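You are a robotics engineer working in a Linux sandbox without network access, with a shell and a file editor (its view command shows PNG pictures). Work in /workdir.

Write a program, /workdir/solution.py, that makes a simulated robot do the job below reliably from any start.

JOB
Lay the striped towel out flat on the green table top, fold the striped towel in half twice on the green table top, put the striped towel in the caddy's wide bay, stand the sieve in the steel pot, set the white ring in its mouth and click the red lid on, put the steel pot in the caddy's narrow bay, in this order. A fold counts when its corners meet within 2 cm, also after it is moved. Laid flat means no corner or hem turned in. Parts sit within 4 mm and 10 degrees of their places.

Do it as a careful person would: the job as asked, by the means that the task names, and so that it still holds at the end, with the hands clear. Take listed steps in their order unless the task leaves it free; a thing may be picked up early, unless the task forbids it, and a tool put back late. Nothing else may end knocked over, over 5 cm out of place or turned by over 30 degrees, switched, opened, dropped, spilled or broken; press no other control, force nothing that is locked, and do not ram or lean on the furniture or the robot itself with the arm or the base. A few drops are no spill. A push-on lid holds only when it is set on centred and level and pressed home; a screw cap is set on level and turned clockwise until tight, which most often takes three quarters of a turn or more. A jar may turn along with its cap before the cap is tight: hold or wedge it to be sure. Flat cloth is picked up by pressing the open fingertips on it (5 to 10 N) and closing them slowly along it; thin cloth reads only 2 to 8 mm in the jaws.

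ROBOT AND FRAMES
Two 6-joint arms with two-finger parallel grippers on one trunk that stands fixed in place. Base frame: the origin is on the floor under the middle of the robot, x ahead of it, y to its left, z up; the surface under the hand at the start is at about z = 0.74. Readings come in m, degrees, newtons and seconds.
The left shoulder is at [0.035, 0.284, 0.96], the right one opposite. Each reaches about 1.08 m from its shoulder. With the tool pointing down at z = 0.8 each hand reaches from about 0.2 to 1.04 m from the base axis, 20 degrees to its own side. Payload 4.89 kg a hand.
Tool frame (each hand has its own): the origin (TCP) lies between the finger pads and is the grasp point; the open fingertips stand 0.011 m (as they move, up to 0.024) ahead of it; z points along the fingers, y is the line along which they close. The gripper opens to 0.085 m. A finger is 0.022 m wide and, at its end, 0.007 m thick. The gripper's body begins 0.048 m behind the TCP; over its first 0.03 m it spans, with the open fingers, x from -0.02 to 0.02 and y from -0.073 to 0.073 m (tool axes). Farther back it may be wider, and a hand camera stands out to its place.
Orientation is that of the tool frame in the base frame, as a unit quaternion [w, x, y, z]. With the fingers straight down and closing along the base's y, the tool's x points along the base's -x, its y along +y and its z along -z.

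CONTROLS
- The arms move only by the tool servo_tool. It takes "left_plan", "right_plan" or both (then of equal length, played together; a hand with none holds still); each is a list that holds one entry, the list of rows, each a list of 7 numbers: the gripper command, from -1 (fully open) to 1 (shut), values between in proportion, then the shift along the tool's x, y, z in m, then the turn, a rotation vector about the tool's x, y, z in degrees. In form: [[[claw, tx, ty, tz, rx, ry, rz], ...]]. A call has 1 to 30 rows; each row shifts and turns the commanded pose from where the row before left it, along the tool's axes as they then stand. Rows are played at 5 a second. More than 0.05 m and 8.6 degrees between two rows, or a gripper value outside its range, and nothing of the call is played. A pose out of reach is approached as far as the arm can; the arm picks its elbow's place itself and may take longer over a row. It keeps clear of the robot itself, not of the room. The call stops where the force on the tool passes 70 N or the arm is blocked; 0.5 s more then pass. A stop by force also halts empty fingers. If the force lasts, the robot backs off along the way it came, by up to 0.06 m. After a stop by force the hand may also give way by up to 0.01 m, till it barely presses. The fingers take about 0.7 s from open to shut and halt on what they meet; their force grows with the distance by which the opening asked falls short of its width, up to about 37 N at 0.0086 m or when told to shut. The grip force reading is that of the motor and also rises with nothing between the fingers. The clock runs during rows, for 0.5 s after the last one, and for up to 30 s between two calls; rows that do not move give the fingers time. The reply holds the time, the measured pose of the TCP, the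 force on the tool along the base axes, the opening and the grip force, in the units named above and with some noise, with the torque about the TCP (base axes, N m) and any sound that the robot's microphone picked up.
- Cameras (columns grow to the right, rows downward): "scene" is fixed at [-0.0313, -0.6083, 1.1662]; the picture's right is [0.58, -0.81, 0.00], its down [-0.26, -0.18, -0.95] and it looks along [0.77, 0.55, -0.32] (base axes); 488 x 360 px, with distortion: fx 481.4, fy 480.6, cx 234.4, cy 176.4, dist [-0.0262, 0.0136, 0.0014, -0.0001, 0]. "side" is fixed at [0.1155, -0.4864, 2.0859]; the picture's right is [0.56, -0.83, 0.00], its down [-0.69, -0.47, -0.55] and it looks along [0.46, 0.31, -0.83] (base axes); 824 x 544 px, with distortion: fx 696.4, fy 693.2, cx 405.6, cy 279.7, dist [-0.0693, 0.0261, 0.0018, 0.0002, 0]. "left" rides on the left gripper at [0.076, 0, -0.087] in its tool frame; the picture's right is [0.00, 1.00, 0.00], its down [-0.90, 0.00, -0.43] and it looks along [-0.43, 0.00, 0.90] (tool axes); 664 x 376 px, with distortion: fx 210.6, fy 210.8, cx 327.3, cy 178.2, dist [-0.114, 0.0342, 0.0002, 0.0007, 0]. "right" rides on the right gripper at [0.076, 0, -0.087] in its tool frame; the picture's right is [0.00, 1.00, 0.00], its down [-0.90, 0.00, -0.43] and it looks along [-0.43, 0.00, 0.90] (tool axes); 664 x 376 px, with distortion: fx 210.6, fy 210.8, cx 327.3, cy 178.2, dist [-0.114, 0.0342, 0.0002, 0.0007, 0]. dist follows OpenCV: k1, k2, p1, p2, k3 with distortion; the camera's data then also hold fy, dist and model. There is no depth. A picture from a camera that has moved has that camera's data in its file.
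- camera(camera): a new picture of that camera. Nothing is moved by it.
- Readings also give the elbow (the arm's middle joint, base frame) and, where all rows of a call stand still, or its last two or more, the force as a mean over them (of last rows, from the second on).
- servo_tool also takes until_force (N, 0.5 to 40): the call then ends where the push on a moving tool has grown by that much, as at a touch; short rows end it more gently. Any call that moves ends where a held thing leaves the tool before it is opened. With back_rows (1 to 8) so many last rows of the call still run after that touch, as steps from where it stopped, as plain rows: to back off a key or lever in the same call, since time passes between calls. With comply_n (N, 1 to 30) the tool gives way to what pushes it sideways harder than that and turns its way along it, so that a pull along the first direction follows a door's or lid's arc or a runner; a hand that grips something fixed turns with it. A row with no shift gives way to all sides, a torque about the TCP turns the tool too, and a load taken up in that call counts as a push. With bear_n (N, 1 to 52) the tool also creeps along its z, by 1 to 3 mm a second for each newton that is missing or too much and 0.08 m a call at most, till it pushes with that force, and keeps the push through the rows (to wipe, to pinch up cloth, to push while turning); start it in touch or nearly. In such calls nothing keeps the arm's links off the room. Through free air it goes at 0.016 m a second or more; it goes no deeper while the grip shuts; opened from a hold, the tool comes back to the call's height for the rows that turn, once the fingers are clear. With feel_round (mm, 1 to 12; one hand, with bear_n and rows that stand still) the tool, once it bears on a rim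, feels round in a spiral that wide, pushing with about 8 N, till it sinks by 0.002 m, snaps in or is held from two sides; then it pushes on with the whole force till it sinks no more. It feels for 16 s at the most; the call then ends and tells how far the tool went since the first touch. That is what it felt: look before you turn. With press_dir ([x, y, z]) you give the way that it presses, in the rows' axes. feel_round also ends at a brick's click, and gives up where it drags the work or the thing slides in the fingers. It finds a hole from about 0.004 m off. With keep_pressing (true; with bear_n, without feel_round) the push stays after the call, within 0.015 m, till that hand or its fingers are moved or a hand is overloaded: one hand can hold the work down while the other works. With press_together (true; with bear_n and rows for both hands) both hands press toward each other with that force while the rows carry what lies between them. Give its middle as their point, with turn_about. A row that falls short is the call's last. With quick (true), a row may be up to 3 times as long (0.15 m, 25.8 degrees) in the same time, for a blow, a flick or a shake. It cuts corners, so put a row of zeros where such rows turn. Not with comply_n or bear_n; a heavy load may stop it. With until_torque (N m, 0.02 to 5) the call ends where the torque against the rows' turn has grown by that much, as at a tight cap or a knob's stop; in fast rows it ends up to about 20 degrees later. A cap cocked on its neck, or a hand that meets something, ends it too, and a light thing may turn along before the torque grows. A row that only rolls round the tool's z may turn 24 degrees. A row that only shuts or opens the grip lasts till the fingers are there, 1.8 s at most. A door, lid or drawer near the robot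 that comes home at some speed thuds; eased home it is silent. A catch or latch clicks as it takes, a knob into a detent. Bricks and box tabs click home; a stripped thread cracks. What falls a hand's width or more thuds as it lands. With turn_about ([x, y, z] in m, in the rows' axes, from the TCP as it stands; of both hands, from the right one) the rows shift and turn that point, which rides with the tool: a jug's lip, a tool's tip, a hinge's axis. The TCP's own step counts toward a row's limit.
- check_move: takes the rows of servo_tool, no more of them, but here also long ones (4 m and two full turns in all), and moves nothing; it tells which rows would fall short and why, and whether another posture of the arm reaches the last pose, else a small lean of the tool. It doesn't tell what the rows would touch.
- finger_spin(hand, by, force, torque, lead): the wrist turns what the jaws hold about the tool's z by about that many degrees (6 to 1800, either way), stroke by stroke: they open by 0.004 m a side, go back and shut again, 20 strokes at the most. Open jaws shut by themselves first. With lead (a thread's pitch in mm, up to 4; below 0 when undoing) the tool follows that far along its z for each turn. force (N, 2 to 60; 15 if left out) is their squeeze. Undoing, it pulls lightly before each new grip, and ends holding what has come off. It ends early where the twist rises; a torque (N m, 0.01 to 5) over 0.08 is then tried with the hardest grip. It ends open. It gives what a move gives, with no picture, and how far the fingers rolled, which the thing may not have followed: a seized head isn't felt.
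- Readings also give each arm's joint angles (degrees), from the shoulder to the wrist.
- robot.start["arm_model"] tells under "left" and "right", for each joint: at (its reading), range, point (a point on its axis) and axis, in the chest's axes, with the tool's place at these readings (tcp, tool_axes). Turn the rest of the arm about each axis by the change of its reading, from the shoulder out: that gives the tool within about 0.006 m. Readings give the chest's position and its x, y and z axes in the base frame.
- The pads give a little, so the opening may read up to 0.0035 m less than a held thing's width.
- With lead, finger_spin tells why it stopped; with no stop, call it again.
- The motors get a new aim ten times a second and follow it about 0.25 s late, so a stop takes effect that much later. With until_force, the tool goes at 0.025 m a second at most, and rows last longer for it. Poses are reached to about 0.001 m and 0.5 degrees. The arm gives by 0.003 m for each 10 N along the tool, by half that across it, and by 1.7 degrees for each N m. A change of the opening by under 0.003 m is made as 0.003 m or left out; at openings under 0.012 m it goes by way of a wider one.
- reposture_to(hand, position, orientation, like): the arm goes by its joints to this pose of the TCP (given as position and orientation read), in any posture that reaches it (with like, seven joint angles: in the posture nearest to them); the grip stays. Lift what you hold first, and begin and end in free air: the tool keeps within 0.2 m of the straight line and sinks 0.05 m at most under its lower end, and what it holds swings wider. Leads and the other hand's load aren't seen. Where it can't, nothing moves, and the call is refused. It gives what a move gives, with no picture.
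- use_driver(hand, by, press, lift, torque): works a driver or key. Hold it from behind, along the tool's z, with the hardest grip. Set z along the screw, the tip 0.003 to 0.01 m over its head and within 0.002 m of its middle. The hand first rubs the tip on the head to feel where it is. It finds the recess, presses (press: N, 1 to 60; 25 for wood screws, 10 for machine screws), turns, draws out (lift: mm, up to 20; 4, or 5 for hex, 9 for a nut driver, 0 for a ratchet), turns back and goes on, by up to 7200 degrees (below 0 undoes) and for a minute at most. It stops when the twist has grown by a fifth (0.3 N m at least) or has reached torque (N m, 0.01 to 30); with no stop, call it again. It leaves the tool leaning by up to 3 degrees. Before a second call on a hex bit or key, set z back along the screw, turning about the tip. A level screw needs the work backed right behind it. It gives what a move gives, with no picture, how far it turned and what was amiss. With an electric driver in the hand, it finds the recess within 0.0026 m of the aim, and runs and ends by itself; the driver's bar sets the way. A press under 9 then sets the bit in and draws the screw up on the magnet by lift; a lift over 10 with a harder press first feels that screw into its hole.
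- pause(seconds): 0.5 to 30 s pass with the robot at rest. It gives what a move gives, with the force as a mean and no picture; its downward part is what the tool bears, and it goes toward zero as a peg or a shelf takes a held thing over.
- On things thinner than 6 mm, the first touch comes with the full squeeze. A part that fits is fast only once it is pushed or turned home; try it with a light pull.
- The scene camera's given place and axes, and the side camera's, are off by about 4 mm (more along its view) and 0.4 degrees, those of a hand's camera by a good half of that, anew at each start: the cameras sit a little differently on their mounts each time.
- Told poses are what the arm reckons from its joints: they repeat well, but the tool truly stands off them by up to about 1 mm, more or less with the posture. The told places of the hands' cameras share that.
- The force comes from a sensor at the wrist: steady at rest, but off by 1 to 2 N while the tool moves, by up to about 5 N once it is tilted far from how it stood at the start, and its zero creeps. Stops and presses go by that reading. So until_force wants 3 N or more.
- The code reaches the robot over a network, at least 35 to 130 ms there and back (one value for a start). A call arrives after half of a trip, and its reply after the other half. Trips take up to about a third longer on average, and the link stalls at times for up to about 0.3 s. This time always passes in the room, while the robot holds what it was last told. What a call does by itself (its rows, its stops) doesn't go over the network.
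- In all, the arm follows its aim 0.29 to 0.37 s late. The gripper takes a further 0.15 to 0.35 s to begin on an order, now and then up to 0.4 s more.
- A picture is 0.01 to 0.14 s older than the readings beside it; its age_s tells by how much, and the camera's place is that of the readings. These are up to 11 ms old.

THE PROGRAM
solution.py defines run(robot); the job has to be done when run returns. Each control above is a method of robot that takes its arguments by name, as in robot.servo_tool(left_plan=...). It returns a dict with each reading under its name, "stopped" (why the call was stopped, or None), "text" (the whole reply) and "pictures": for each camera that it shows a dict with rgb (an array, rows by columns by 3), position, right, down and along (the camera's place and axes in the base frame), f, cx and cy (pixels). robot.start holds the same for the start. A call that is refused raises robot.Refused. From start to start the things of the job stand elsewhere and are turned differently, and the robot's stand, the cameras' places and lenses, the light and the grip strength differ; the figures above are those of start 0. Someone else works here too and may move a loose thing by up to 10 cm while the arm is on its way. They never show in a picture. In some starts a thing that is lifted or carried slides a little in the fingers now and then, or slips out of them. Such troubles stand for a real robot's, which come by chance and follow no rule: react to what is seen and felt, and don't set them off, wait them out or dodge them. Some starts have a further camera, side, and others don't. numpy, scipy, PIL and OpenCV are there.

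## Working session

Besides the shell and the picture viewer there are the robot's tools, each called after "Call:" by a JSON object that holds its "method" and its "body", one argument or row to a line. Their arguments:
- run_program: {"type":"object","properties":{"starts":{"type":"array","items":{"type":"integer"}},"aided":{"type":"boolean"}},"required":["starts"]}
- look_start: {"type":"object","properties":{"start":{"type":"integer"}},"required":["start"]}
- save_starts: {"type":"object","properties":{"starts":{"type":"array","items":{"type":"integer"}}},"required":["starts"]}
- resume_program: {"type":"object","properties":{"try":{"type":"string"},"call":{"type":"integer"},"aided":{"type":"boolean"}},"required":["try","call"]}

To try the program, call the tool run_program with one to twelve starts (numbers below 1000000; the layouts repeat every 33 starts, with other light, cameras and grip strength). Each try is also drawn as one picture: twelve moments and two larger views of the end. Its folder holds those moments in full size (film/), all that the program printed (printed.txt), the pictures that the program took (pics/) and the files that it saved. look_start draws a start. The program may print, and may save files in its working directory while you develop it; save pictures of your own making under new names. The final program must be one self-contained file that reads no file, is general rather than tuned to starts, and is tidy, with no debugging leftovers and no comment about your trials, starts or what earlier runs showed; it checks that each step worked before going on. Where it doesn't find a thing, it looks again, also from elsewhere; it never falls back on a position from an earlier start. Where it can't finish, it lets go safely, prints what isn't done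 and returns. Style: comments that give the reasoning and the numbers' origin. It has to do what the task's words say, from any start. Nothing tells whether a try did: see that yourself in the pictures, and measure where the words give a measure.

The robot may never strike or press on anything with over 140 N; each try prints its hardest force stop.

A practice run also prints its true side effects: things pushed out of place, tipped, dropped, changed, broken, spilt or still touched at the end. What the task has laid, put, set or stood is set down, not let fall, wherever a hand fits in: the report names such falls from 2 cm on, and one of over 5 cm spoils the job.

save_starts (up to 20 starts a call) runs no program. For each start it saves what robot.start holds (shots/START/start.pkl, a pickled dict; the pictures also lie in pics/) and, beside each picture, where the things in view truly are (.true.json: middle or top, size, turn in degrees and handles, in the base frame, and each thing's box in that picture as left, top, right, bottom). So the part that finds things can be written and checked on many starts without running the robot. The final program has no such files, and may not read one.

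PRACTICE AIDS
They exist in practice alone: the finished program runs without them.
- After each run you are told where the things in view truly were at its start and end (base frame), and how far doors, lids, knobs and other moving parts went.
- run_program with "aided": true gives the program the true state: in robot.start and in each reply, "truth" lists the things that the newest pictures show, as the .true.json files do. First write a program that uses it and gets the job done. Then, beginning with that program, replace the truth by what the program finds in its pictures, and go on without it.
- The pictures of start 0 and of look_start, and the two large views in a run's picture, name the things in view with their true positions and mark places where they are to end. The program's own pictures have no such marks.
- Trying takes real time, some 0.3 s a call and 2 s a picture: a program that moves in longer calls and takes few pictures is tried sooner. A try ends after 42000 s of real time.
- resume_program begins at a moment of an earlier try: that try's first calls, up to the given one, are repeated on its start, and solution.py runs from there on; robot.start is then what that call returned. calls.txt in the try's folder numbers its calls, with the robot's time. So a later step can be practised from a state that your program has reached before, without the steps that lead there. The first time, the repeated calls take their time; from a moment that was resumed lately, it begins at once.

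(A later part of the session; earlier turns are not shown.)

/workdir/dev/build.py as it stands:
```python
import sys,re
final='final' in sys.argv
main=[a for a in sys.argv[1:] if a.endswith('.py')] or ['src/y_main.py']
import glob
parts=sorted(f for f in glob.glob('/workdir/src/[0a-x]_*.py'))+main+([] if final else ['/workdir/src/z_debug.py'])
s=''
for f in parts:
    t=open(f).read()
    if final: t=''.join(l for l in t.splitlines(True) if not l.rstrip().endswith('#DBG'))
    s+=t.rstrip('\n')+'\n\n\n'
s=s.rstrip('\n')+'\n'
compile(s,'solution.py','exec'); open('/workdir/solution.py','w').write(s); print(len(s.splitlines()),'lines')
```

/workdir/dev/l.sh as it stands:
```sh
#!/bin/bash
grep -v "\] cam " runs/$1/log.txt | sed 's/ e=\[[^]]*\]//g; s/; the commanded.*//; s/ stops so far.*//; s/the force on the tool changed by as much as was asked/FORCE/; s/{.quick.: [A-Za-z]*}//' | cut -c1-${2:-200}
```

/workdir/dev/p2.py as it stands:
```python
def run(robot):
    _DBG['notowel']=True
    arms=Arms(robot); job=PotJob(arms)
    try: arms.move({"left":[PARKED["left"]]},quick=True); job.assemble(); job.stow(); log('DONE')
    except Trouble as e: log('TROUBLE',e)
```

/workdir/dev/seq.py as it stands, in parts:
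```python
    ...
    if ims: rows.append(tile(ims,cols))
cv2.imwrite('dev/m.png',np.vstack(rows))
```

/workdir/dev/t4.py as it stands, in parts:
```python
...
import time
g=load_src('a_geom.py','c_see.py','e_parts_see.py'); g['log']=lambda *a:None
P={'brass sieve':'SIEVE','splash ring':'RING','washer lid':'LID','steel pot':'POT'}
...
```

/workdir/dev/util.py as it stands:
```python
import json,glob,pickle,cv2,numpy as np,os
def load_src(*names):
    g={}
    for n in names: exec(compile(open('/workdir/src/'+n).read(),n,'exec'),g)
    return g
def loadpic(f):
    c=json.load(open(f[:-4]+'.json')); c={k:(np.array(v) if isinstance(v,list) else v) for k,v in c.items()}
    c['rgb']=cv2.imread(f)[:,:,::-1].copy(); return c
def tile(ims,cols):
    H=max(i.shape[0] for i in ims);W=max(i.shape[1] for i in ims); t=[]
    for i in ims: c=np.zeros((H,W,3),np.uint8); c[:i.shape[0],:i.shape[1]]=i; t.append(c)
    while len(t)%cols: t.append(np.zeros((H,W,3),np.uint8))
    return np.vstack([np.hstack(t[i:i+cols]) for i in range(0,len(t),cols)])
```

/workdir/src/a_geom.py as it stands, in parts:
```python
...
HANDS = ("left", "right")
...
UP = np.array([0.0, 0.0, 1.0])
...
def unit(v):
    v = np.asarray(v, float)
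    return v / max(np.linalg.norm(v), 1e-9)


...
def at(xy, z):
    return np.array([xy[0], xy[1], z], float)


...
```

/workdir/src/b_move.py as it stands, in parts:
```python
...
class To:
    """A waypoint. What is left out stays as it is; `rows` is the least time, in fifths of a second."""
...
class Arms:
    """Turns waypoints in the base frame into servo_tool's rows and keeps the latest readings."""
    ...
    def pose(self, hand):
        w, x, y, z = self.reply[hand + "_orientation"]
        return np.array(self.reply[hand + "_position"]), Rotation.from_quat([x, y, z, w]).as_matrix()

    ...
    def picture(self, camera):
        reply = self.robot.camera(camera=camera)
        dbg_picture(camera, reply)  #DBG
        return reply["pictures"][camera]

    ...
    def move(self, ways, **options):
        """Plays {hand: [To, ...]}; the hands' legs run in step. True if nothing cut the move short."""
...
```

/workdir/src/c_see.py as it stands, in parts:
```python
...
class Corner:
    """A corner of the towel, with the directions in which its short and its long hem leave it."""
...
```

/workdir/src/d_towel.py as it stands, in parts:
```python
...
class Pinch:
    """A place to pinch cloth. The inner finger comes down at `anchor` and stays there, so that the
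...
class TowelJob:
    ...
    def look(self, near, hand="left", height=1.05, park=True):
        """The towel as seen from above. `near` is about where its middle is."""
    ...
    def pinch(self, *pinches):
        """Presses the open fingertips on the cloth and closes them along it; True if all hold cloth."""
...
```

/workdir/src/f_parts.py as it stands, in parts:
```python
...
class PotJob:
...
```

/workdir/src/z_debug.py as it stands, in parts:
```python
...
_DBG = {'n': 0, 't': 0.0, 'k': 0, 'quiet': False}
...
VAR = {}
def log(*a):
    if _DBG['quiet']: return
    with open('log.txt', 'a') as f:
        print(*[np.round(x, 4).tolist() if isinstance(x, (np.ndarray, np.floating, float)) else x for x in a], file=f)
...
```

Call:
{"method": "run_program", "body": {
  "starts": [2,104,105,107,108,111,112,113,114,119],
  "aided": true
}}

```text
start 2: the program ran to its end; ended at 100 s after 76 calls; force stops 0; side effects: none; picture: runs/013_start2/film.png
truly, at the start (base frame, m): striped towel middle [0.968, 0.261, 0.76], its own corners [[0.838, 0.206, 0.758], [0.927, 0.228, 0.741], [1.053, 0.365, 0.741], [1.004, 0.356, 0.741]], 20% lying open; green table top top [0.875, 0.2, 0.74], turned -90.0 degrees; caddy's wide bay top [0.905, -0.163, 0.745], turned -90.0 degrees; steel pot middle [0.718, -0.111, 0.768], turned -159.0 degrees; brass sieve middle [0.667, -0.247, 0.764], turned 60.0 degrees; splash ring middle [0.624, -0.069, 0.747], turned -14.0 degrees; washer lid middle [0.669, -0.331, 0.75], turned 28.0 degrees; caddy's narrow bay top [0.905, -0.29, 0.745], turned -90.0 degrees; wooden caddy middle [0.905, -0.2, 0.756], turned -90.0 degrees
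truly, at the end (base frame, m): striped towel middle [0.968, 0.261, 0.76], its own corners [[0.838, 0.206, 0.758], [0.927, 0.228, 0.741], [1.053, 0.365, 0.741], [1.004, 0.356, 0.741]], 20% lying open; green table top top [0.875, 0.2, 0.74], turned -90.0 degrees; caddy's wide bay top [0.905, -0.163, 0.745], turned -90.0 degrees; steel pot middle [0.905, -0.291, 0.773], turned -159.0 degrees; brass sieve middle [0.906, -0.291, 0.773], turned 64.0 degrees; splash ring middle [0.905, -0.29, 0.802], turned -14.0 degrees; washer lid middle [0.905, -0.291, 0.802], turned 31.0 degrees; caddy's narrow bay top [0.905, -0.29, 0.745], turned -90.0 degrees; wooden caddy middle [0.905, -0.2, 0.756], turned -90.0 degrees; folded yellow t-shirt middle [0.808, 0.598, 0.77], turned -89.0 degrees; folded yellow t-shirt middle [0.803, 0.602, 0.75], turned -91.0 degrees; door lever middle [0.489, 0.822, 1.021], turned to -0.0 degrees (shut 0.0, open 40.0)
truly, parts that move: door lever turns from 0 (shut) to 40 (open) degrees: -0 at the start, -0 to -0 on the way, -0 at the end

start 104: the program ran to its end; ended at 122 s after 75 calls; force stops 0; side effects: none; picture: runs/013_start104/film.png
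truly, at the start (base frame, m): striped towel middle [0.899, 0.213, 0.757], its own corners [[0.785, 0.183, 0.744], [0.857, 0.223, 0.741], [1.022, 0.28, 0.741], [0.922, 0.129, 0.741]], 23% lying open; green table top top [0.875, 0.15, 0.74], turned -90.0 degrees; caddy's wide bay top [0.905, -0.213, 0.745], turned -90.0 degrees; steel pot middle [0.72, -0.126, 0.768], turned -80.0 degrees; brass sieve middle [0.69, -0.283, 0.764], turned -137.0 degrees; splash ring middle [0.696, -0.202, 0.747], turned -162.0 degrees; washer lid middle [0.69, -0.382, 0.75], turned 66.0 degrees; caddy's narrow bay top [0.905, -0.34, 0.745], turned -90.0 degrees; folded yellow t-shirt middle [0.808, 0.548, 0.77], turned -89.0 degrees; folded yellow t-shirt middle [0.803, 0.552, 0.75], turned -91.0 degrees; wooden caddy middle [0.905, -0.25, 0.756], turned -90.0 degrees
truly, at the end (base frame, m): striped towel middle [0.899, 0.213, 0.757], its own corners [[0.785, 0.183, 0.744], [0.857, 0.223, 0.741], [1.022, 0.28, 0.741], [0.922, 0.129, 0.741]], 23% lying open; green table top top [0.875, 0.15, 0.74], turned -90.0 degrees; caddy's wide bay top [0.905, -0.213, 0.745], turned -90.0 degrees; steel pot middle [0.904, -0.341, 0.773], turned -80.0 degrees; brass sieve middle [0.905, -0.341, 0.773], turned -136.0 degrees; splash ring middle [0.904, -0.341, 0.802], turned -161.0 degrees; washer lid middle [0.904, -0.341, 0.802], turned 66.0 degrees; caddy's narrow bay top [0.905, -0.34, 0.745], turned -90.0 degrees; wooden caddy middle [0.905, -0.25, 0.756], turned -90.0 degrees; folded yellow t-shirt middle [0.808, 0.548, 0.77], turned -89.0 degrees; folded yellow t-shirt middle [0.803, 0.552, 0.75], turned -91.0 degrees; door lever middle [0.489, 0.772, 1.021], turned to -0.0 degrees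 (shut 0.0, open 40.0)
truly, parts that move: door lever turns from 0 (shut) to 40 (open) degrees: -0 at the start, -0 to -0 on the way, -0 at the end

start 105: the program ran to its end; ended at 120 s after 76 calls; force stops 0; side effects: none; picture: runs/013_start105/film.png
truly, at the start (base frame, m): striped towel middle [0.87, 0.256, 0.76], its own corners [[0.757, 0.228, 0.757], [0.834, 0.257, 0.741], [0.994, 0.332, 0.741], [0.895, 0.164, 0.741]], 23% lying open; green table top top [0.875, 0.2, 0.74], turned -90.0 degrees; caddy's wide bay top [0.905, -0.163, 0.745], turned -90.0 degrees; steel pot middle [0.642, -0.214, 0.768], turned -19.0 degrees; brass sieve middle [0.683, -0.105, 0.764], turned -94.0 degrees; splash ring middle [0.726, -0.221, 0.747], turned 174.0 degrees; washer lid middle [0.67, -0.308, 0.75], turned 173.0 degrees; caddy's narrow bay top [0.905, -0.29, 0.745], turned -90.0 degrees; wooden caddy middle [0.905, -0.2, 0.756], turned -90.0 degrees
truly, at the end (base frame, m): striped towel middle [0.87, 0.256, 0.76], its own corners [[0.757, 0.228, 0.757], [0.834, 0.257, 0.741], [0.994, 0.332, 0.741], [0.895, 0.164, 0.741]], 23% lying open; green table top top [0.875, 0.2, 0.74], turned -90.0 degrees; caddy's wide bay top [0.905, -0.163, 0.745], turned -90.0 degrees; steel pot middle [0.904, -0.289, 0.773], turned -18.0 degrees; brass sieve middle [0.904, -0.288, 0.773], turned -92.0 degrees; splash ring middle [0.904, -0.289, 0.802], turned 177.0 degrees; washer lid middle [0.904, -0.289, 0.802], turned 173.0 degrees; caddy's narrow bay top [0.905, -0.29, 0.745], turned -90.0 degrees; wooden caddy middle [0.905, -0.2, 0.756], turned -90.0 degrees; folded yellow t-shirt middle [0.808, 0.598, 0.77], turned -89.0 degrees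; folded yellow t-shirt middle [0.803, 0.602, 0.75], turned -91.0 degrees; door lever middle [0.489, 0.822, 1.021], turned to -0.0 degrees (shut 0.0, open 40.0)
truly, parts that move: door lever turns from 0 (shut) to 40 (open) degrees: -0 at the start, -0 to -0 on the way, -0 at the end

start 107: the program ran to its end; ended at 127 s after 89 calls; force stops 0; side effects: none; picture: runs/013_start107/film.png
truly, at the start (base frame, m): striped towel middle [0.906, 0.265, 0.762], its own corners [[0.793, 0.222, 0.748], [0.867, 0.274, 0.741], [1.016, 0.344, 0.741], [0.959, 0.185, 0.741]], 21% lying open; green table top top [0.875, 0.2, 0.74], turned -90.0 degrees; caddy's wide bay top [0.905, -0.163, 0.745], turned -90.0 degrees; steel pot middle [0.716, -0.07, 0.768], turned 35.0 degrees; brass sieve middle [0.636, -0.21, 0.764], turned 130.0 degrees; splash ring middle [0.728, -0.31, 0.747], turned -75.0 degrees; washer lid middle [0.632, -0.324, 0.75], turned -34.0 degrees; caddy's narrow bay top [0.905, -0.29, 0.745], turned -90.0 degrees; folded yellow t-shirt middle [0.808, 0.598, 0.77], turned -89.0 degrees; wooden caddy middle [0.905, -0.2, 0.756], turned -90.0 degrees; folded yellow t-shirt middle [0.803, 0.602, 0.75], turned -91.0 degrees
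truly, at the end (base frame, m): striped towel middle [0.906, 0.265, 0.762], its own corners [[0.793, 0.222, 0.748], [0.867, 0.274, 0.741], [1.016, 0.344, 0.741], [0.959, 0.185, 0.741]], 21% lying open; green table top top [0.875, 0.2, 0.74], turned -90.0 degrees; caddy's wide bay top [0.905, -0.163, 0.745], turned -90.0 degrees; steel pot middle [0.904, -0.289, 0.773], turned 31.0 degrees; brass sieve middle [0.904, -0.289, 0.773], turned 124.0 degrees; splash ring middle [0.904, -0.289, 0.802], turned -80.0 degrees; washer lid middle [0.904, -0.289, 0.802], turned -34.0 degrees; caddy's narrow bay top [0.905, -0.29, 0.745], turned -90.0 degrees; wooden caddy middle [0.905, -0.2, 0.756], turned -90.0 degrees; folded yellow t-shirt middle [0.808, 0.598, 0.77], turned -89.0 degrees; folded yellow t-shirt middle [0.803, 0.602, 0.75], turned -91.0 degrees

start 108: the program ran to its end; ended at 100 s after 76 calls; force stops 0; side effects: none; picture: runs/013_start108/film.png
truly, at the start (base frame, m): striped towel middle [0.844, 0.194, 0.759], its own corners [[0.736, 0.158, 0.744], [0.811, 0.186, 0.741], [0.948, 0.293, 0.741], [0.812, 0.222, 0.785]], 21% lying open; green table top top [0.875, 0.15, 0.74], turned -90.0 degrees; caddy's wide bay top [0.905, -0.213, 0.745], turned -90.0 degrees; steel pot middle [0.721, -0.194, 0.768], turned -176.0 degrees; brass sieve middle [0.656, -0.149, 0.764], turned -72.0 degrees; splash ring middle [0.718, -0.276, 0.747], turned -150.0 degrees; washer lid middle [0.722, -0.362, 0.75], turned 164.0 degrees; caddy's narrow bay top [0.905, -0.34, 0.745], turned -90.0 degrees
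truly, at the end (base frame, m): striped towel middle [0.844, 0.194, 0.759], its own corners [[0.736, 0.158, 0.744], [0.811, 0.186, 0.741], [0.948, 0.293, 0.741], [0.812, 0.222, 0.785]], 21% lying open; green table top top [0.875, 0.15, 0.74], turned -90.0 degrees; caddy's wide bay top [0.905, -0.213, 0.745], turned -90.0 degrees; steel pot middle [0.902, -0.342, 0.773], turned -176.0 degrees; brass sieve middle [0.903, -0.342, 0.773], turned -72.0 degrees; splash ring middle [0.903, -0.342, 0.802], turned -150.0 degrees; washer lid middle [0.902, -0.342, 0.802], turned 168.0 degrees; caddy's narrow bay top [0.905, -0.34, 0.745], turned -90.0 degrees; wooden caddy middle [0.905, -0.25, 0.756], turned -90.0 degrees; folded yellow t-shirt middle [0.808, 0.548, 0.77], turned -89.0 degrees; folded yellow t-shirt middle [0.803, 0.552, 0.75], turned -91.0 degrees; door lever middle [0.489, 0.772, 1.021], turned to -0.0 degrees (shut 0.0, open 40.0)
truly, parts that move: door lever turns from 0 (shut) to 40 (open) degrees: -0 at the start, -0 to -0 on the way, -0 at the end

start 111: the program ran to its end; ended at 136 s after 79 calls; force stops 0; side effects: none; picture: runs/013_start111/film.png
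truly, at the start (base frame, m): striped towel middle [0.899, 0.276, 0.76], its own corners [[0.785, 0.215, 0.763], [0.846, 0.284, 0.741], [1.017, 0.368, 0.741], [0.942, 0.212, 0.746]], 22% lying open; green table top top [0.875, 0.2, 0.74], turned -90.0 degrees; caddy's wide bay top [0.905, -0.163, 0.745], turned -90.0 degrees; steel pot middle [0.728, -0.068, 0.768], turned -144.0 degrees; brass sieve middle [0.688, -0.161, 0.764], turned 74.0 degrees; splash ring middle [0.673, -0.23, 0.747], turned 97.0 degrees; washer lid middle [0.699, -0.32, 0.75], turned -58.0 degrees; caddy's narrow bay top [0.905, -0.29, 0.745], turned -90.0 degrees
truly, at the end (base frame, m): striped towel middle [0.899, 0.276, 0.76], its own corners [[0.785, 0.215, 0.763], [0.846, 0.284, 0.741], [1.017, 0.368, 0.741], [0.942, 0.212, 0.746]], 22% lying open; green table top top [0.875, 0.2, 0.74], turned -90.0 degrees; caddy's wide bay top [0.905, -0.163, 0.745], turned -90.0 degrees; steel pot middle [0.906, -0.291, 0.773], turned -139.0 degrees; brass sieve middle [0.905, -0.29, 0.773], turned 76.0 degrees; splash ring middle [0.906, -0.29, 0.802], turned 103.0 degrees; washer lid middle [0.906, -0.291, 0.802], turned -58.0 degrees; caddy's narrow bay top [0.905, -0.29, 0.745], turned -90.0 degrees; wooden caddy middle [0.905, -0.2, 0.756], turned -90.0 degrees; folded yellow t-shirt middle [0.808, 0.598, 0.77], turned -89.0 degrees; folded yellow t-shirt middle [0.803, 0.602, 0.75], turned -91.0 degrees; door lever middle [0.489, 0.822, 1.021], turned to -0.0 degrees (shut 0.0, open 40.0)
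truly, parts that move: door lever turns from 0 (shut) to 40 (open) degrees: -0 at the start, -0 to -0 on the way, -0 at the end

start 112: the program ran to its end; ended at 105 s after 74 calls; force stops 0; side effects: none; picture: runs/013_start112/film.png
truly, at the start (base frame, m): striped towel middle [0.903, 0.219, 0.758], its own corners [[0.786, 0.174, 0.768], [0.857, 0.221, 0.741], [1.005, 0.266, 0.748], [0.89, 0.315, 0.741]], 24% lying open; green table top top [0.875, 0.15, 0.74], turned -90.0 degrees; caddy's wide bay top [0.905, -0.213, 0.745], turned -90.0 degrees; steel pot middle [0.733, -0.17, 0.768], turned 85.0 degrees; brass sieve middle [0.722, -0.25, 0.764], turned -172.0 degrees; splash ring middle [0.646, -0.184, 0.747], turned -39.0 degrees; washer lid middle [0.682, -0.362, 0.75], turned -2.0 degrees; caddy's narrow bay top [0.905, -0.34, 0.745], turned -90.0 degrees; wooden caddy middle [0.905, -0.25, 0.756], turned -90.0 degrees
truly, at the end (base frame, m): striped towel middle [0.903, 0.219, 0.758], its own corners [[0.786, 0.174, 0.768], [0.857, 0.221, 0.741], [1.005, 0.266, 0.748], [0.89, 0.315, 0.741]], 24% lying open; green table top top [0.875, 0.15, 0.74], turned -90.0 degrees; caddy's wide bay top [0.905, -0.213, 0.745], turned -90.0 degrees; steel pot middle [0.903, -0.34, 0.773], turned 80.0 degrees; brass sieve middle [0.903, -0.339, 0.773], turned -178.0 degrees; splash ring middle [0.903, -0.34, 0.802], turned -42.0 degrees; washer lid middle [0.903, -0.34, 0.802], turned -2.0 degrees; caddy's narrow bay top [0.905, -0.34, 0.745], turned -90.0 degrees; wooden caddy middle [0.905, -0.25, 0.756], turned -90.0 degrees; folded yellow t-shirt middle [0.808, 0.548, 0.77], turned -89.0 degrees; folded yellow t-shirt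 middle [0.803, 0.552, 0.75], turned -91.0 degrees; door lever middle [0.489, 0.772, 1.021], turned to -0.0 degrees (shut 0.0, open 40.0)
truly, parts that move: door lever turns from 0 (shut) to 40 (open) degrees: -0 at the start, -0 to -0 on the way, -0 at the end

start 113: the program ran to its end; ended at 125 s after 78 calls; force stops 0; side effects: none; picture: runs/013_start113/film.png
truly, at the start (base frame, m): striped towel middle [0.906, 0.208, 0.758], its own corners [[0.772, 0.193, 0.773], [0.868, 0.216, 0.741], [1.013, 0.286, 0.741], [0.92, 0.109, 0.741]], 25% lying open; green table top top [0.875, 0.2, 0.74], turned -90.0 degrees; caddy's wide bay top [0.905, -0.163, 0.745], turned -90.0 degrees; steel pot middle [0.653, -0.066, 0.768], turned 9.0 degrees; brass sieve middle [0.659, -0.139, 0.764], turned 169.0 degrees; splash ring middle [0.731, -0.073, 0.747], turned 84.0 degrees; washer lid middle [0.684, -0.224, 0.75], turned -122.0 degrees; caddy's narrow bay top [0.905, -0.29, 0.745], turned -90.0 degrees; folded yellow t-shirt middle [0.808, 0.598, 0.77], turned -89.0 degrees; folded yellow t-shirt middle [0.803, 0.602, 0.75], turned -91.0 degrees; wooden caddy middle [0.905, -0.2, 0.756], turned -90.0 degrees
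truly, at the end (base frame, m): striped towel middle [0.906, 0.208, 0.758], its own corners [[0.772, 0.193, 0.773], [0.868, 0.216, 0.741], [1.013, 0.286, 0.741], [0.92, 0.109, 0.741]], 25% lying open; green table top top [0.875, 0.2, 0.74], turned -90.0 degrees; caddy's wide bay top [0.905, -0.163, 0.745], turned -90.0 degrees; steel pot middle [0.907, -0.291, 0.773], turned 12.0 degrees; brass sieve middle [0.908, -0.291, 0.773], turned 170.0 degrees; splash ring middle [0.907, -0.291, 0.802], turned 84.0 degrees; washer lid middle [0.907, -0.291, 0.802], turned -122.0 degrees; caddy's narrow bay top [0.905, -0.29, 0.745], turned -90.0 degrees; wooden caddy middle [0.905, -0.2, 0.756], turned -90.0 degrees; folded yellow t-shirt middle [0.808, 0.598, 0.77], turned -89.0 degrees; folded yellow t-shirt middle [0.803, 0.602, 0.75], turned -91.0 degrees; door lever middle [0.489, 0.822, 1.021], turned to -0.0 degrees (shut 0.0, open 40.0)
truly, parts that move: door lever turns from 0 (shut) to 40 (open) degrees: -0 at the start, -0 to -0 on the way, -0 at the end

start 114: the program ran to its end; ended at 164 s after 79 calls; force stops 0; side effects: none; picture: runs/013_start114/film.png
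truly, at the start (base frame, m): striped towel middle [0.906, 0.158, 0.758], its own corners [[0.771, 0.143, 0.773], [0.868, 0.166, 0.741], [1.013, 0.236, 0.741], [0.919, 0.059, 0.741]], 25% lying open; green table top top [0.875, 0.15, 0.74], turned -90.0 degrees; caddy's wide bay top [0.905, -0.213, 0.745], turned -90.0 degrees; steel pot middle [0.682, -0.151, 0.768], turned 83.0 degrees; brass sieve middle [0.717, -0.22, 0.764], turned -166.0 degrees; splash ring middle [0.708, -0.293, 0.747], turned -40.0 degrees; washer lid middle [0.681, -0.392, 0.75], turned -157.0 degrees; caddy's narrow bay top [0.905, -0.34, 0.745], turned -90.0 degrees; wooden caddy middle [0.905, -0.25, 0.756], turned -90.0 degrees
truly, at the end (base frame, m): striped towel middle [0.906, 0.158, 0.758], its own corners [[0.771, 0.143, 0.773], [0.868, 0.166, 0.741], [1.013, 0.236, 0.741], [0.919, 0.059, 0.741]], 25% lying open; green table top top [0.875, 0.15, 0.74], turned -90.0 degrees; caddy's wide bay top [0.905, -0.213, 0.745], turned -90.0 degrees; steel pot middle [0.905, -0.34, 0.773], turned 81.0 degrees; brass sieve middle [0.906, -0.341, 0.773], turned -166.0 degrees; splash ring middle [0.906, -0.34, 0.802], turned -45.0 degrees; washer lid middle [0.905, -0.34, 0.802], turned -159.0 degrees; caddy's narrow bay top [0.905, -0.34, 0.745], turned -90.0 degrees; wooden caddy middle [0.905, -0.25, 0.756], turned -90.0 degrees; folded yellow t-shirt middle [0.808, 0.548, 0.77], turned -89.0 degrees; folded yellow t-shirt middle [0.803, 0.552, 0.75], turned -91.0 degrees; door lever middle [0.489, 0.772, 1.021], turned to -0.0 degrees (shut 0.0, open 40.0)
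truly, parts that move: door lever turns from 0 (shut) to 40 (open) degrees: -0 at the start, -0 to -0 on the way, -0 at the end

start 119: the program ran to its end; ended at 124 s after 79 calls; force stops 0; side effects: none; picture: runs/013_start119/film.png
truly, at the start (base frame, m): striped towel middle [0.941, 0.216, 0.761], its own corners [[0.826, 0.185, 0.758], [0.906, 0.213, 0.741], [1.053, 0.289, 0.741], [0.925, 0.3, 0.741]], 23% lying open; green table top top [0.875, 0.15, 0.74], turned -90.0 degrees; caddy's wide bay top [0.905, -0.213, 0.745], turned -90.0 degrees; steel pot middle [0.714, -0.12, 0.768], turned 45.0 degrees; brass sieve middle [0.716, -0.279, 0.764], turned -159.0 degrees; splash ring middle [0.705, -0.203, 0.747], turned -54.0 degrees; washer lid middle [0.651, -0.368, 0.75], turned 74.0 degrees; caddy's narrow bay top [0.905, -0.34, 0.745], turned -90.0 degrees
truly, at the end (base frame, m): striped towel middle [0.941, 0.216, 0.761], its own corners [[0.826, 0.185, 0.758], [0.906, 0.213, 0.741], [1.053, 0.289, 0.741], [0.925, 0.3, 0.741]], 23% lying open; green table top top [0.875, 0.15, 0.74], turned -90.0 degrees; caddy's wide bay top [0.905, -0.212, 0.745], turned -90.0 degrees; steel pot middle [0.905, -0.341, 0.773], turned 47.0 degrees; brass sieve middle [0.906, -0.341, 0.773], turned -158.0 degrees; splash ring middle [0.905, -0.34, 0.802], turned -53.0 degrees; washer lid middle [0.905, -0.341, 0.802], turned 73.0 degrees; caddy's narrow bay top [0.905, -0.34, 0.745], turned -90.0 degrees; wooden caddy middle [0.905, -0.25, 0.756], turned -90.0 degrees; folded yellow t-shirt middle [0.808, 0.548, 0.77], turned -89.0 degrees; folded yellow t-shirt middle [0.803, 0.552, 0.75], turned -91.0 degrees
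truly, parts that move: door lever turns from 0 (shut) to 40 (open) degrees: -0 at the start, -0 to -0 on the way, -0 at the end
```

```bash
cd /workdir; cat > dev/ps.sh <<'E'
for d in runs/$1_start*; do echo "== ${d#runs/}: $(grep -E '^(gap|proud|knob|floor|DONE|TROUBLE)|heard|held thing' $d/log.txt | sed 's/.*heard/heard/; s/.*the held thing.*/LOST/' | tr '\n' ';')"; done
E
bash dev/ps.sh 013
```

```text
== 013_start104: gap sieve 0.0059;knob 1.0;gap ring -0.0003;proud ring -0.0009;gap lid 0.0086;gap felt lid 0.0002;heard: snap;floor -0.0002;DONE;
== 013_start105: gap sieve 0.0059;knob 0.8752;gap ring 0.006;gap felt ring -0.0001;proud ring -0.0003;gap lid 0.0168;gap felt lid 0.0085;gap felt lid 0.0009;heard: snap;floor -0.0002;DONE;
== 013_start107: gap sieve 0.0061;knob 0.9904;gap ring 0.006;gap felt ring -0.0002;proud ring -0.0001;gap lid 0.0162;gap felt lid 0.0007;heard: snap;proud lid -0.0008;floor -0.0001;DONE;
== 013_start108: gap sieve 0.0064;knob 0.9808;gap ring 0.0001;proud ring -0.0003;gap lid 0.0008;heard: snap;floor -0.0002;DONE;
== 013_start111: gap sieve 0.0059;knob 1.0;gap ring 0.005;gap felt ring -0.001;proud ring -0.0004;gap lid 0.0168;gap felt lid 0.0088;gap felt lid 0.0006;heard: snap;floor 0.0;DONE;
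== 013_start112: gap sieve 0.0066;knob 1.0;gap ring -0.0001;proud ring 0.0001;gap lid 0.0089;gap felt lid 0.0007;heard: snap;floor 0.0;DONE;
== 013_start113: gap sieve 0.0059;knob 0.9984;gap ring 0.0059;gap felt ring 0.0006;proud ring -0.0002;gap lid 0.0085;gap felt lid 0.0005;heard: snap;floor 0.0003;DONE;
== 013_start114: gap sieve 0.0064;knob 1.0;gap ring 0.0055;gap felt ring -0.001;proud ring 0.0006;gap lid 0.017;gap felt lid 0.0168;gap felt lid 0.0084;gap felt lid 0.0013;heard: snap;floor 0.0003;DONE;
== 013_start119: gap sieve 0.0058;knob 1.0;gap ring 0.0055;gap felt ring -0.0016;proud ring -0.0008;gap lid 0.0168;gap felt lid 0.0003;heard: snap;proud lid -0.0015;floor -0.0003;DONE;
== 013_start2: gap sieve 0.0053;knob 0.9984;gap ring 0.003;proud ring 0.0003;gap lid -0.0019;heard: snap;floor 0.0002;DONE;
```

```bash
cd /workdir
python3 - <<'E'
import sys; sys.path.insert(0,'dev')
from util import *
g=load_src('a_geom.py','c_see.py')
ims=[]
for s in (16,0,2,3,31,8):
    f=sorted(glob.glob(f'runs/005_start{s}/pics/*left.png'))[-1]; p=loadpic(f)
    m=g['Map'](p,0.742,(0.59,0.98,-0.09,0.48),0.0011); im=m.rgb[:,:,::-1].copy(); cv2.putText(im,str(s),(5,15),0,0.5,(0,0,0),1); ims.append(im)
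cv2.imwrite('dev/m.png',tile(ims,3))
E
```

```text
(no output)
```

View /workdir/dev/m.png

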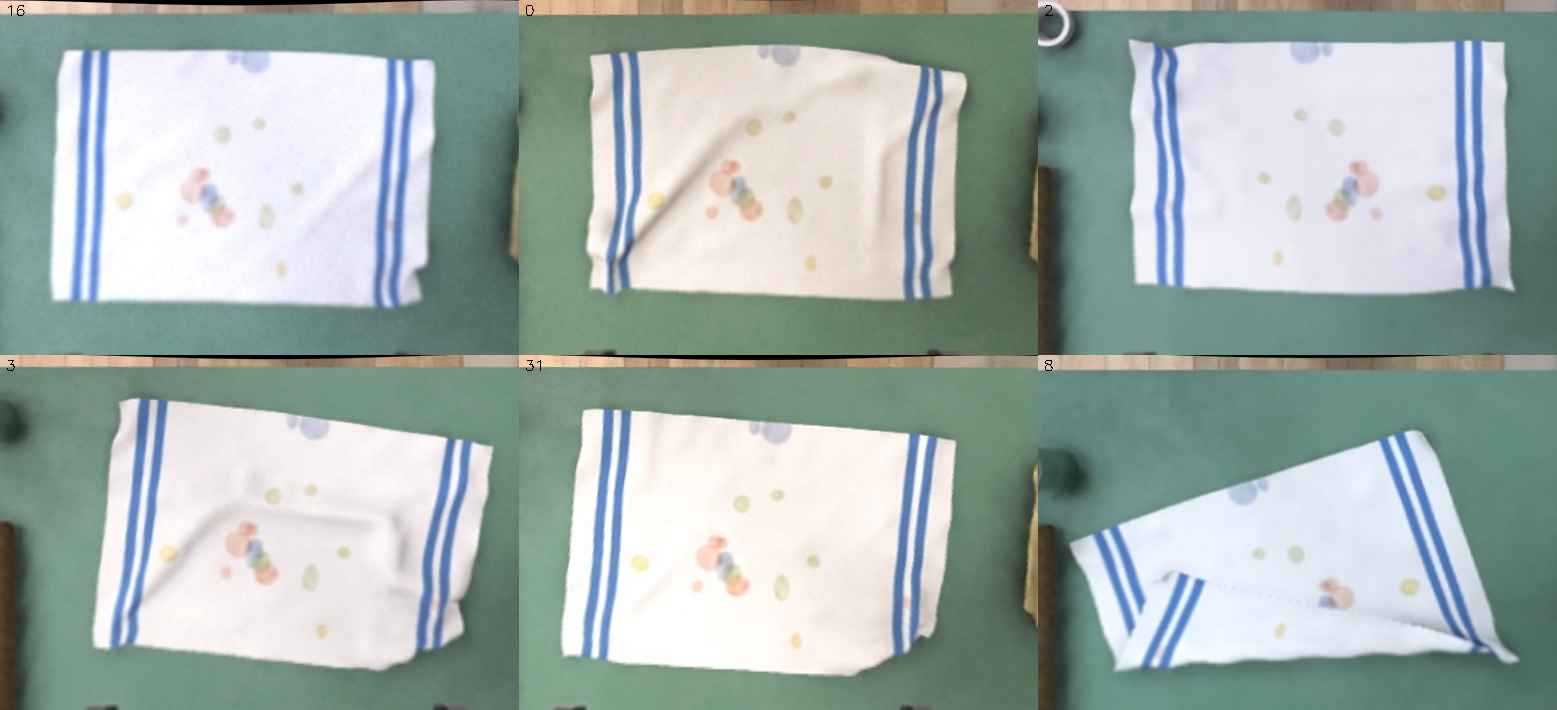

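```bash
cd /workdir; cat > dev/x1.py <<'E'
def corners_true(arms):
    arms.picture('scene')
    c=np.array(_DBG['truth']['striped towel']['own_corners'])[:,:2]
    out=[]
    for i in range(4):
        S=unit(c[[1,0,3,2][i]]-c[i]); L=unit(c[[3,2,1,0][i]]-c[i]); out.append(Corner(c[i],S,L,1))
    m=c.mean(0)
    pick=lambda sx,sy:max(out,key=lambda k:(k.xy-m)@[sx,sy])
    return {'near':(pick(-1,1),pick(-1,-1)),'far':(pick(1,1),pick(1,-1))}
def variant(h,c,v):
    d,w,o,lat={'A':(c.long,.045,.010,.013*c.short),'B':(c.long,.045,-.004,.013*c.short),'C':(c.inward,.045,.012,0),
               'D':(c.short,.04,-.004,.015*c.long),'E':(c.short,.04,.008,.015*c.long),'G':(c.long,.025,-.004,.013*c.short),'H':(c.inward,.035,-.004,0)}[v]
    return Pinch(h,c.xy+lat+(o+w)*d,-d,w)
def trial(job,cs,vs):
    arms=job.arms; ps=[variant(h,c,v) for h,c,v in zip(HANDS,cs,vs)]
    log('TRIAL',vs,[(p.yaw,p.lean) for p in ps])
    pics=lambda:[arms.picture(h) for h in HANDS]
    job.pinch(*ps); pics()
    base={h:arms.pose(h)[0] for h in HANDS}; inn=at(unit(cs[0].short+cs[1].short),0)
    arms.move({h:[To(base[h]+0.1*UP+0.03*inn,rows=4),To(rows=2)] for h in HANDS}); pics()
    arms.move({h:[To(base[h]+0.02*UP,rows=4),To(base[h]+0.002*UP,rows=2)] for h in HANDS})
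    arms.move({p.hand:[To(rows=3),To(base[p.hand]+at(p.outward,0)*(p.opening+0.005)/2,opening=p.opening+0.005,rows=5),To(rows=2)] for p in ps},bear_n=4); pics()
    arms.move({h:[To(base[h]+0.05*UP,rows=3)] for h in HANDS}); pics()
    arms.move({h:[To(base[h]+0.12*UP)] for h in HANDS})
def run(robot):
    VAR.update(close=5)
    arms=Arms(robot); job=TowelJob(arms)
    for side,vs in (('near','AB'),('far','CD'),('near','EG')):
        trial(job,corners_true(arms)[side],vs)
    job.look(np.array([0.78,0.17]))
E
python3 dev/build.py dev/x1.py
```

```text
1241 lines
```

Call:
{"method": "resume_program", "body": {
  "try": "005_start16",
  "call": 39,
  "aided": true
}}

```text
start 16: the program ran to its end; ended at 149 s after 54 calls; force stops 0; side effects: none; picture: runs/014_start16/film.png
truly, at the start (base frame, m): striped towel middle [0.852, 0.172, 0.762], its own corners [[0.741, 0.129, 0.749], [0.813, 0.181, 0.741], [0.977, 0.252, 0.741], [0.858, 0.241, 0.741]], 20% lying open; green table top top [0.875, 0.15, 0.74], turned -90.0 degrees; caddy's wide bay top [0.905, -0.213, 0.745], turned -90.0 degrees; steel pot middle [0.709, -0.12, 0.768], turned 140.0 degrees; brass sieve middle [0.723, -0.205, 0.764], turned 48.0 degrees; splash ring middle [0.659, -0.348, 0.747], turned 145.0 degrees; washer lid middle [0.644, -0.24, 0.75], turned -13.0 degrees; caddy's narrow bay top [0.905, -0.34, 0.745], turned -90.0 degrees
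truly, at the end (base frame, m): striped towel middle [0.775, 0.176, 0.742], its own corners [[0.9, -0.037, 0.741], [0.642, -0.021, 0.741], [0.643, 0.371, 0.744], [0.908, 0.372, 0.744]], 96% lying open; green table top top [0.875, 0.15, 0.74], turned -90.0 degrees; caddy's wide bay top [0.905, -0.213, 0.745], turned -90.0 degrees; steel pot middle [0.709, -0.12, 0.768], turned 140.0 degrees; brass sieve middle [0.723, -0.205, 0.764], turned 48.0 degrees; splash ring middle [0.659, -0.348, 0.747], turned 145.0 degrees; washer lid middle [0.644, -0.24, 0.75], turned -13.0 degrees; caddy's narrow bay top [0.905, -0.34, 0.745], turned -90.0 degrees; wooden caddy middle [0.905, -0.25, 0.756], turned -90.0 degrees
```

```bash
cd /workdir; ls runs | tail -3
```

```text
013_start119
013_start2
014_start16
```

```bash
cd /workdir; dev/l.sh 014_start16 170 | sed 's/TRUE \(.*\) open/T \1 open/' | head -36; python3 - <<'E'
import sys; sys.path.insert(0,'dev')
from util import *
L=sorted(glob.glob('runs/014_start16/pics/*left.png')); R=sorted(glob.glob('runs/014_start16/pics/*right.png'))
print(L,R)
L=L[-13:-1]; R=R[-12:]
rows=[]
for t in range(3):
    for F in (L,R):
        for f in F[4*t:4*t+4]:
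            rows.append(cv2.resize(cv2.imread(f)[130:260,237:417],None,fx=1.8,fy=1.8,interpolation=cv2.INTER_CUBIC))
cv2.imwrite('dev/m.png',tile(rows,4))
E
```

```text
   T [[0.922, -0.032, 0.741], [0.648, -0.019, 0.741], [0.66, 0.385, 0.741], [0.921, 0.372, 0.741]] open 0.98 top 0.752 d01,23,03,12,02,13 [274, 261, 404, 404, 492, 477
TRIAL AB [(np.float64(-1.7013546053261273), 0), (np.float64(-1.7013546053261095), 0)]
[2] t=93.5 +93.5 4 rows  | l [0.671, 0.3499, 0.8387] F=[-0.1, 0.9, 0.3] w=0.0456 | r [0.6616, -0.0007, 0.8361] F=[-0.1, -0.6, 0.0] w=0.0452
[3] t=95.7 +2.2 3 rows  | l [0.6707, 0.3508, 0.7683] F=[0.5, 0.5, 0.5] w=0.0456 | r [0.6613, -0.0022, 0.7674] F=[-0.3, -0.1, 0.3] w=0.0452
[4] t=99.9 +4.2 10 rows {'bear_n': 7} | l [0.671, 0.3282, 0.7664] F=[-0.1, -0.2, 9.5] w=0.0035 | r [0.6628, 0.0207, 0.7652] F=[-0.6, -1.5, 9.0] w=0.0027
   T [[0.915, -0.037, 0.741], [0.661, 0.02, 0.751], [0.656, 0.343, 0.741], [0.915, 0.374, 0.741]] open 0.92 top 0.766 d01,23,03,12,02,13 [261, 261, 411, 323, 460, 436]
   T [[0.915, -0.037, 0.741], [0.661, 0.02, 0.751], [0.656, 0.343, 0.741], [0.915, 0.374, 0.741]] open 0.92 top 0.766 d01,23,03,12,02,13 [261, 261, 411, 323, 460, 436]
[7] t=102.1 +2.2 6 rows  | l [0.6994, 0.3265, 0.8639] F=[-0.2, 0.2, -0.0] w=0.0031 | r [0.6917, 0.0192, 0.8624] F=[0.2, 0.0, 0.4] w=0.0027
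   T [[0.912, -0.026, 0.741], [0.689, 0.019, 0.848], [0.684, 0.327, 0.824], [0.9, 0.382, 0.741]] open 0.8 top 0.862 d01,23,03,12,02,13 [251, 238, 408, 309, 428, 433]
   T [[0.912, -0.026, 0.741], [0.689, 0.019, 0.848], [0.684, 0.327, 0.824], [0.9, 0.382, 0.741]] open 0.8 top 0.862 d01,23,03,12,02,13 [251, 238, 408, 309, 428, 433]
[10] t=104.4 +2.3 6 rows  | l [0.6701, 0.3285, 0.7671] F=[0.2, -0.1, 5.0] w=0.0031 | r [0.6623, 0.0206, 0.7656] F=[-0.4, -0.4, 3.9] w=0.0027
[11] t=107.1 +2.7 10 rows {'bear_n': 4} | l [0.6703, 0.3532, 0.7629] F=[0.0, 0.0, 0.6] w=0.0503 | r [0.6609, -0.0041, 0.7624] F=[-0.5, 0.6, 1.0] w=0.0495
   T [[0.913, -0.027, 0.741], [0.647, 0.002, 0.741], [0.643, 0.343, 0.741], [0.901, 0.382, 0.741]] open 0.94 top 0.758 d01,23,03,12,02,13 [268, 261, 409, 341, 458, 457
   T [[0.913, -0.027, 0.741], [0.647, 0.002, 0.741], [0.643, 0.343, 0.741], [0.901, 0.382, 0.741]] open 0.94 top 0.758 d01,23,03,12,02,13 [268, 261, 409, 341, 458, 457
[14] t=108.7 +1.6 3 rows  | l [0.6712, 0.3281, 0.8171] F=[0.1, 0.4, -0.1] w=0.0503 | r [0.6631, 0.0206, 0.8155] F=[0.0, -0.2, -0.5] w=0.0495
   T [[0.913, -0.027, 0.741], [0.647, 0.002, 0.741], [0.638, 0.354, 0.741], [0.901, 0.382, 0.741]] open 0.95 top 0.758 d01,23,03,12,02,13 [268, 264, 409, 352, 470, 457
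   T [[0.913, -0.027, 0.741], [0.647, 0.002, 0.741], [0.638, 0.354, 0.741], [0.901, 0.382, 0.741]] open 0.95 top 0.758 d01,23,03,12,02,13 [268, 264, 409, 352, 470, 457
[17] t=110.4 +1.7 2 rows  | l [0.6712, 0.3281, 0.8876] F=[0.2, 0.0, 0.3] w=0.0503 | r [0.6627, 0.0202, 0.8853] F=[-0.2, 0.7, 0.2] w=0.0495
   T [[0.913, -0.027, 0.741], [0.647, 0.002, 0.741], [0.638, 0.354, 0.741], [0.901, 0.382, 0.741]] open 0.95 top 0.758 d01,23,03,12,02,13 [268, 264, 409, 352, 470, 457
TRIAL CD [(np.float64(-41.12119632339549), 0), (np.float64(83.77804122599751), 4)]
[19] t=112.6 +2.2 5 rows  | l [0.8786, 0.3556, 0.8363] F=[-0.3, 0.1, 1.0] w=0.0464 | r [0.8954, -0.0143, 0.8368] F=[-0.1, 0.1, -0.6] w=0.0398
[20] t=114.0 +1.4 3 rows  | l [0.8791, 0.3563, 0.7668] F=[-0.3, -0.2, 0.7] w=0.0464 | r [0.8968, -0.0103, 0.7672] F=[0.4, -0.1, -0.1] w=0.0398
[21] t=117.4 +3.4 10 rows {'bear_n': 7} | l [0.8641, 0.3397, 0.7651] F=[0.7, 0.6, 7.6] w=0.0027 | r [0.8776, -0.0079, 0.7661] F=[1.4, -0.3, 7.9] w=0.0031
   T [[0.876, -0.028, 0.743], [0.647, 0.002, 0.741], [0.637, 0.354, 0.741], [0.872, 0.348, 0.74]] open 0.91 top 0.763 d01,23,03,12,02,13 [231, 235, 376, 352, 451, 413]
   T [[0.876, -0.028, 0.743], [0.647, 0.002, 0.741], [0.637, 0.354, 0.741], [0.872, 0.348, 0.74]] open 0.91 top 0.763 d01,23,03,12,02,13 [231, 235, 376, 352, 451, 413]
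[24] t=119.6 +2.2 6 rows  | l [0.8336, 0.3385, 0.8633] F=[0.1, -0.2, -0.1] w=0.0027 | r [0.8465, -0.0082, 0.8624] F=[-0.2, 0.1, -0.1] w=0.0031
   T [[0.845, -0.028, 0.839], [0.654, -0.004, 0.741], [0.638, 0.356, 0.741], [0.838, 0.342, 0.829]] open 0.76 top 0.858 d01,23,03,12,02,13 [216, 219, 370, 360, 447, 40
   T [[0.845, -0.028, 0.839], [0.654, -0.004, 0.741], [0.638, 0.356, 0.741], [0.838, 0.342, 0.829]] open 0.76 top 0.858 d01,23,03,12,02,13 [216, 219, 370, 360, 447, 40
[27] t=121.8 +2.2 6 rows  | l [0.8635, 0.3394, 0.7653] F=[-0.8, -0.1, 2.4] w=0.0027 | r [0.8774, -0.0078, 0.7664] F=[-0.3, -0.7, 3.8] w=0.0031
[28] t=124.6 +2.8 10 rows {'bear_n': 4} | l [0.8801, 0.358, 0.7622] F=[-0.5, -0.1, 0.5] w=0.0503 | r [0.8982, -0.0103, 0.7639] F=[-0.4, -0.3, 3.6] w=0.0449
   T [[0.907, -0.032, 0.741], [0.654, -0.004, 0.741], [0.639, 0.359, 0.741], [0.901, 0.38, 0.74]] open 0.94 top 0.756 d01,23,03,12,02,13 [255, 263, 412, 363, 474, 457]
   T [[0.907, -0.032, 0.741], [0.654, -0.004, 0.741], [0.639, 0.359, 0.741], [0.901, 0.38, 0.74]] open 0.94 top 0.756 d01,23,03,12,02,13 [255, 263, 412, 363, 474, 457]
[31] t=126.3 +1.7 3 rows  | l [0.8639, 0.3393, 0.8149] F=[0.1, 0.0, 0.0] w=0.0499 | r [0.8785, -0.0079, 0.8159] F=[0.5, 0.1, -0.1] w=0.0449
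   T [[0.913, -0.03, 0.741], [0.654, -0.004, 0.741], [0.639, 0.359, 0.741], [0.901, 0.377, 0.744]] open 0.94 top 0.756 d01,23,03,12,02,13 [260, 263, 407, 363, 476, 454
   T [[0.913, -0.03, 0.741], [0.654, -0.004, 0.741], [0.639, 0.359, 0.741], [0.901, 0.377, 0.744]] open 0.94 top 0.756 d01,23,03,12,02,13 [260, 263, 407, 363, 476, 454
[34] t=128.0 +1.7 2 rows  | l [0.8637, 0.3396, 0.8848] F=[-0.1, 0.7, 0.3] w=0.0499 | r [0.8782, -0.0085, 0.8858] F=[0.2, 0.0, -0.4] w=0.0449
['runs/014_start16/pics/054_left.png', 'runs/014_start16/pics/060_left.png', 'runs/014_start16/pics/063_left.png', 'runs/014_start16/pics/068_left.png', 'runs/014_start16/pics/071_left.png', 'runs/014_start16/pics/079_left.png', 'runs/014_start16/pics/082_left.png', 'runs/014_start16/pics/087_left.png', 'runs/014_start16/pics/090_left.png', 'runs/014_start16/pics/099_left.png', 'runs/014_start16/pics/102_left.png', 'runs/014_start16/pics/107_left.png', 'runs/014_start16/pics/110_left.png', 'runs/014_start16/pics/114_left.png'] ['runs/014_start16/pics/061_right.png', 'runs/014_start16/pics/064_right.png', 'runs/014_start16/pics/069_right.png', 'runs/014_start16/pics/072_right.png', 'runs/014_start16/pics/080_right.png', 'runs/014_start16/pics/083_right.png', 'runs/014_start16/pics/088_right.png', 'runs/014_start16/pics/091_right.png', 'runs/014_start16/pics/100_right.png', 'runs/014_start16/pics/103_right.png', 'runs/014_start16/pics/108_right.png', 'runs/014_start16/pics/111_right.png']
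```

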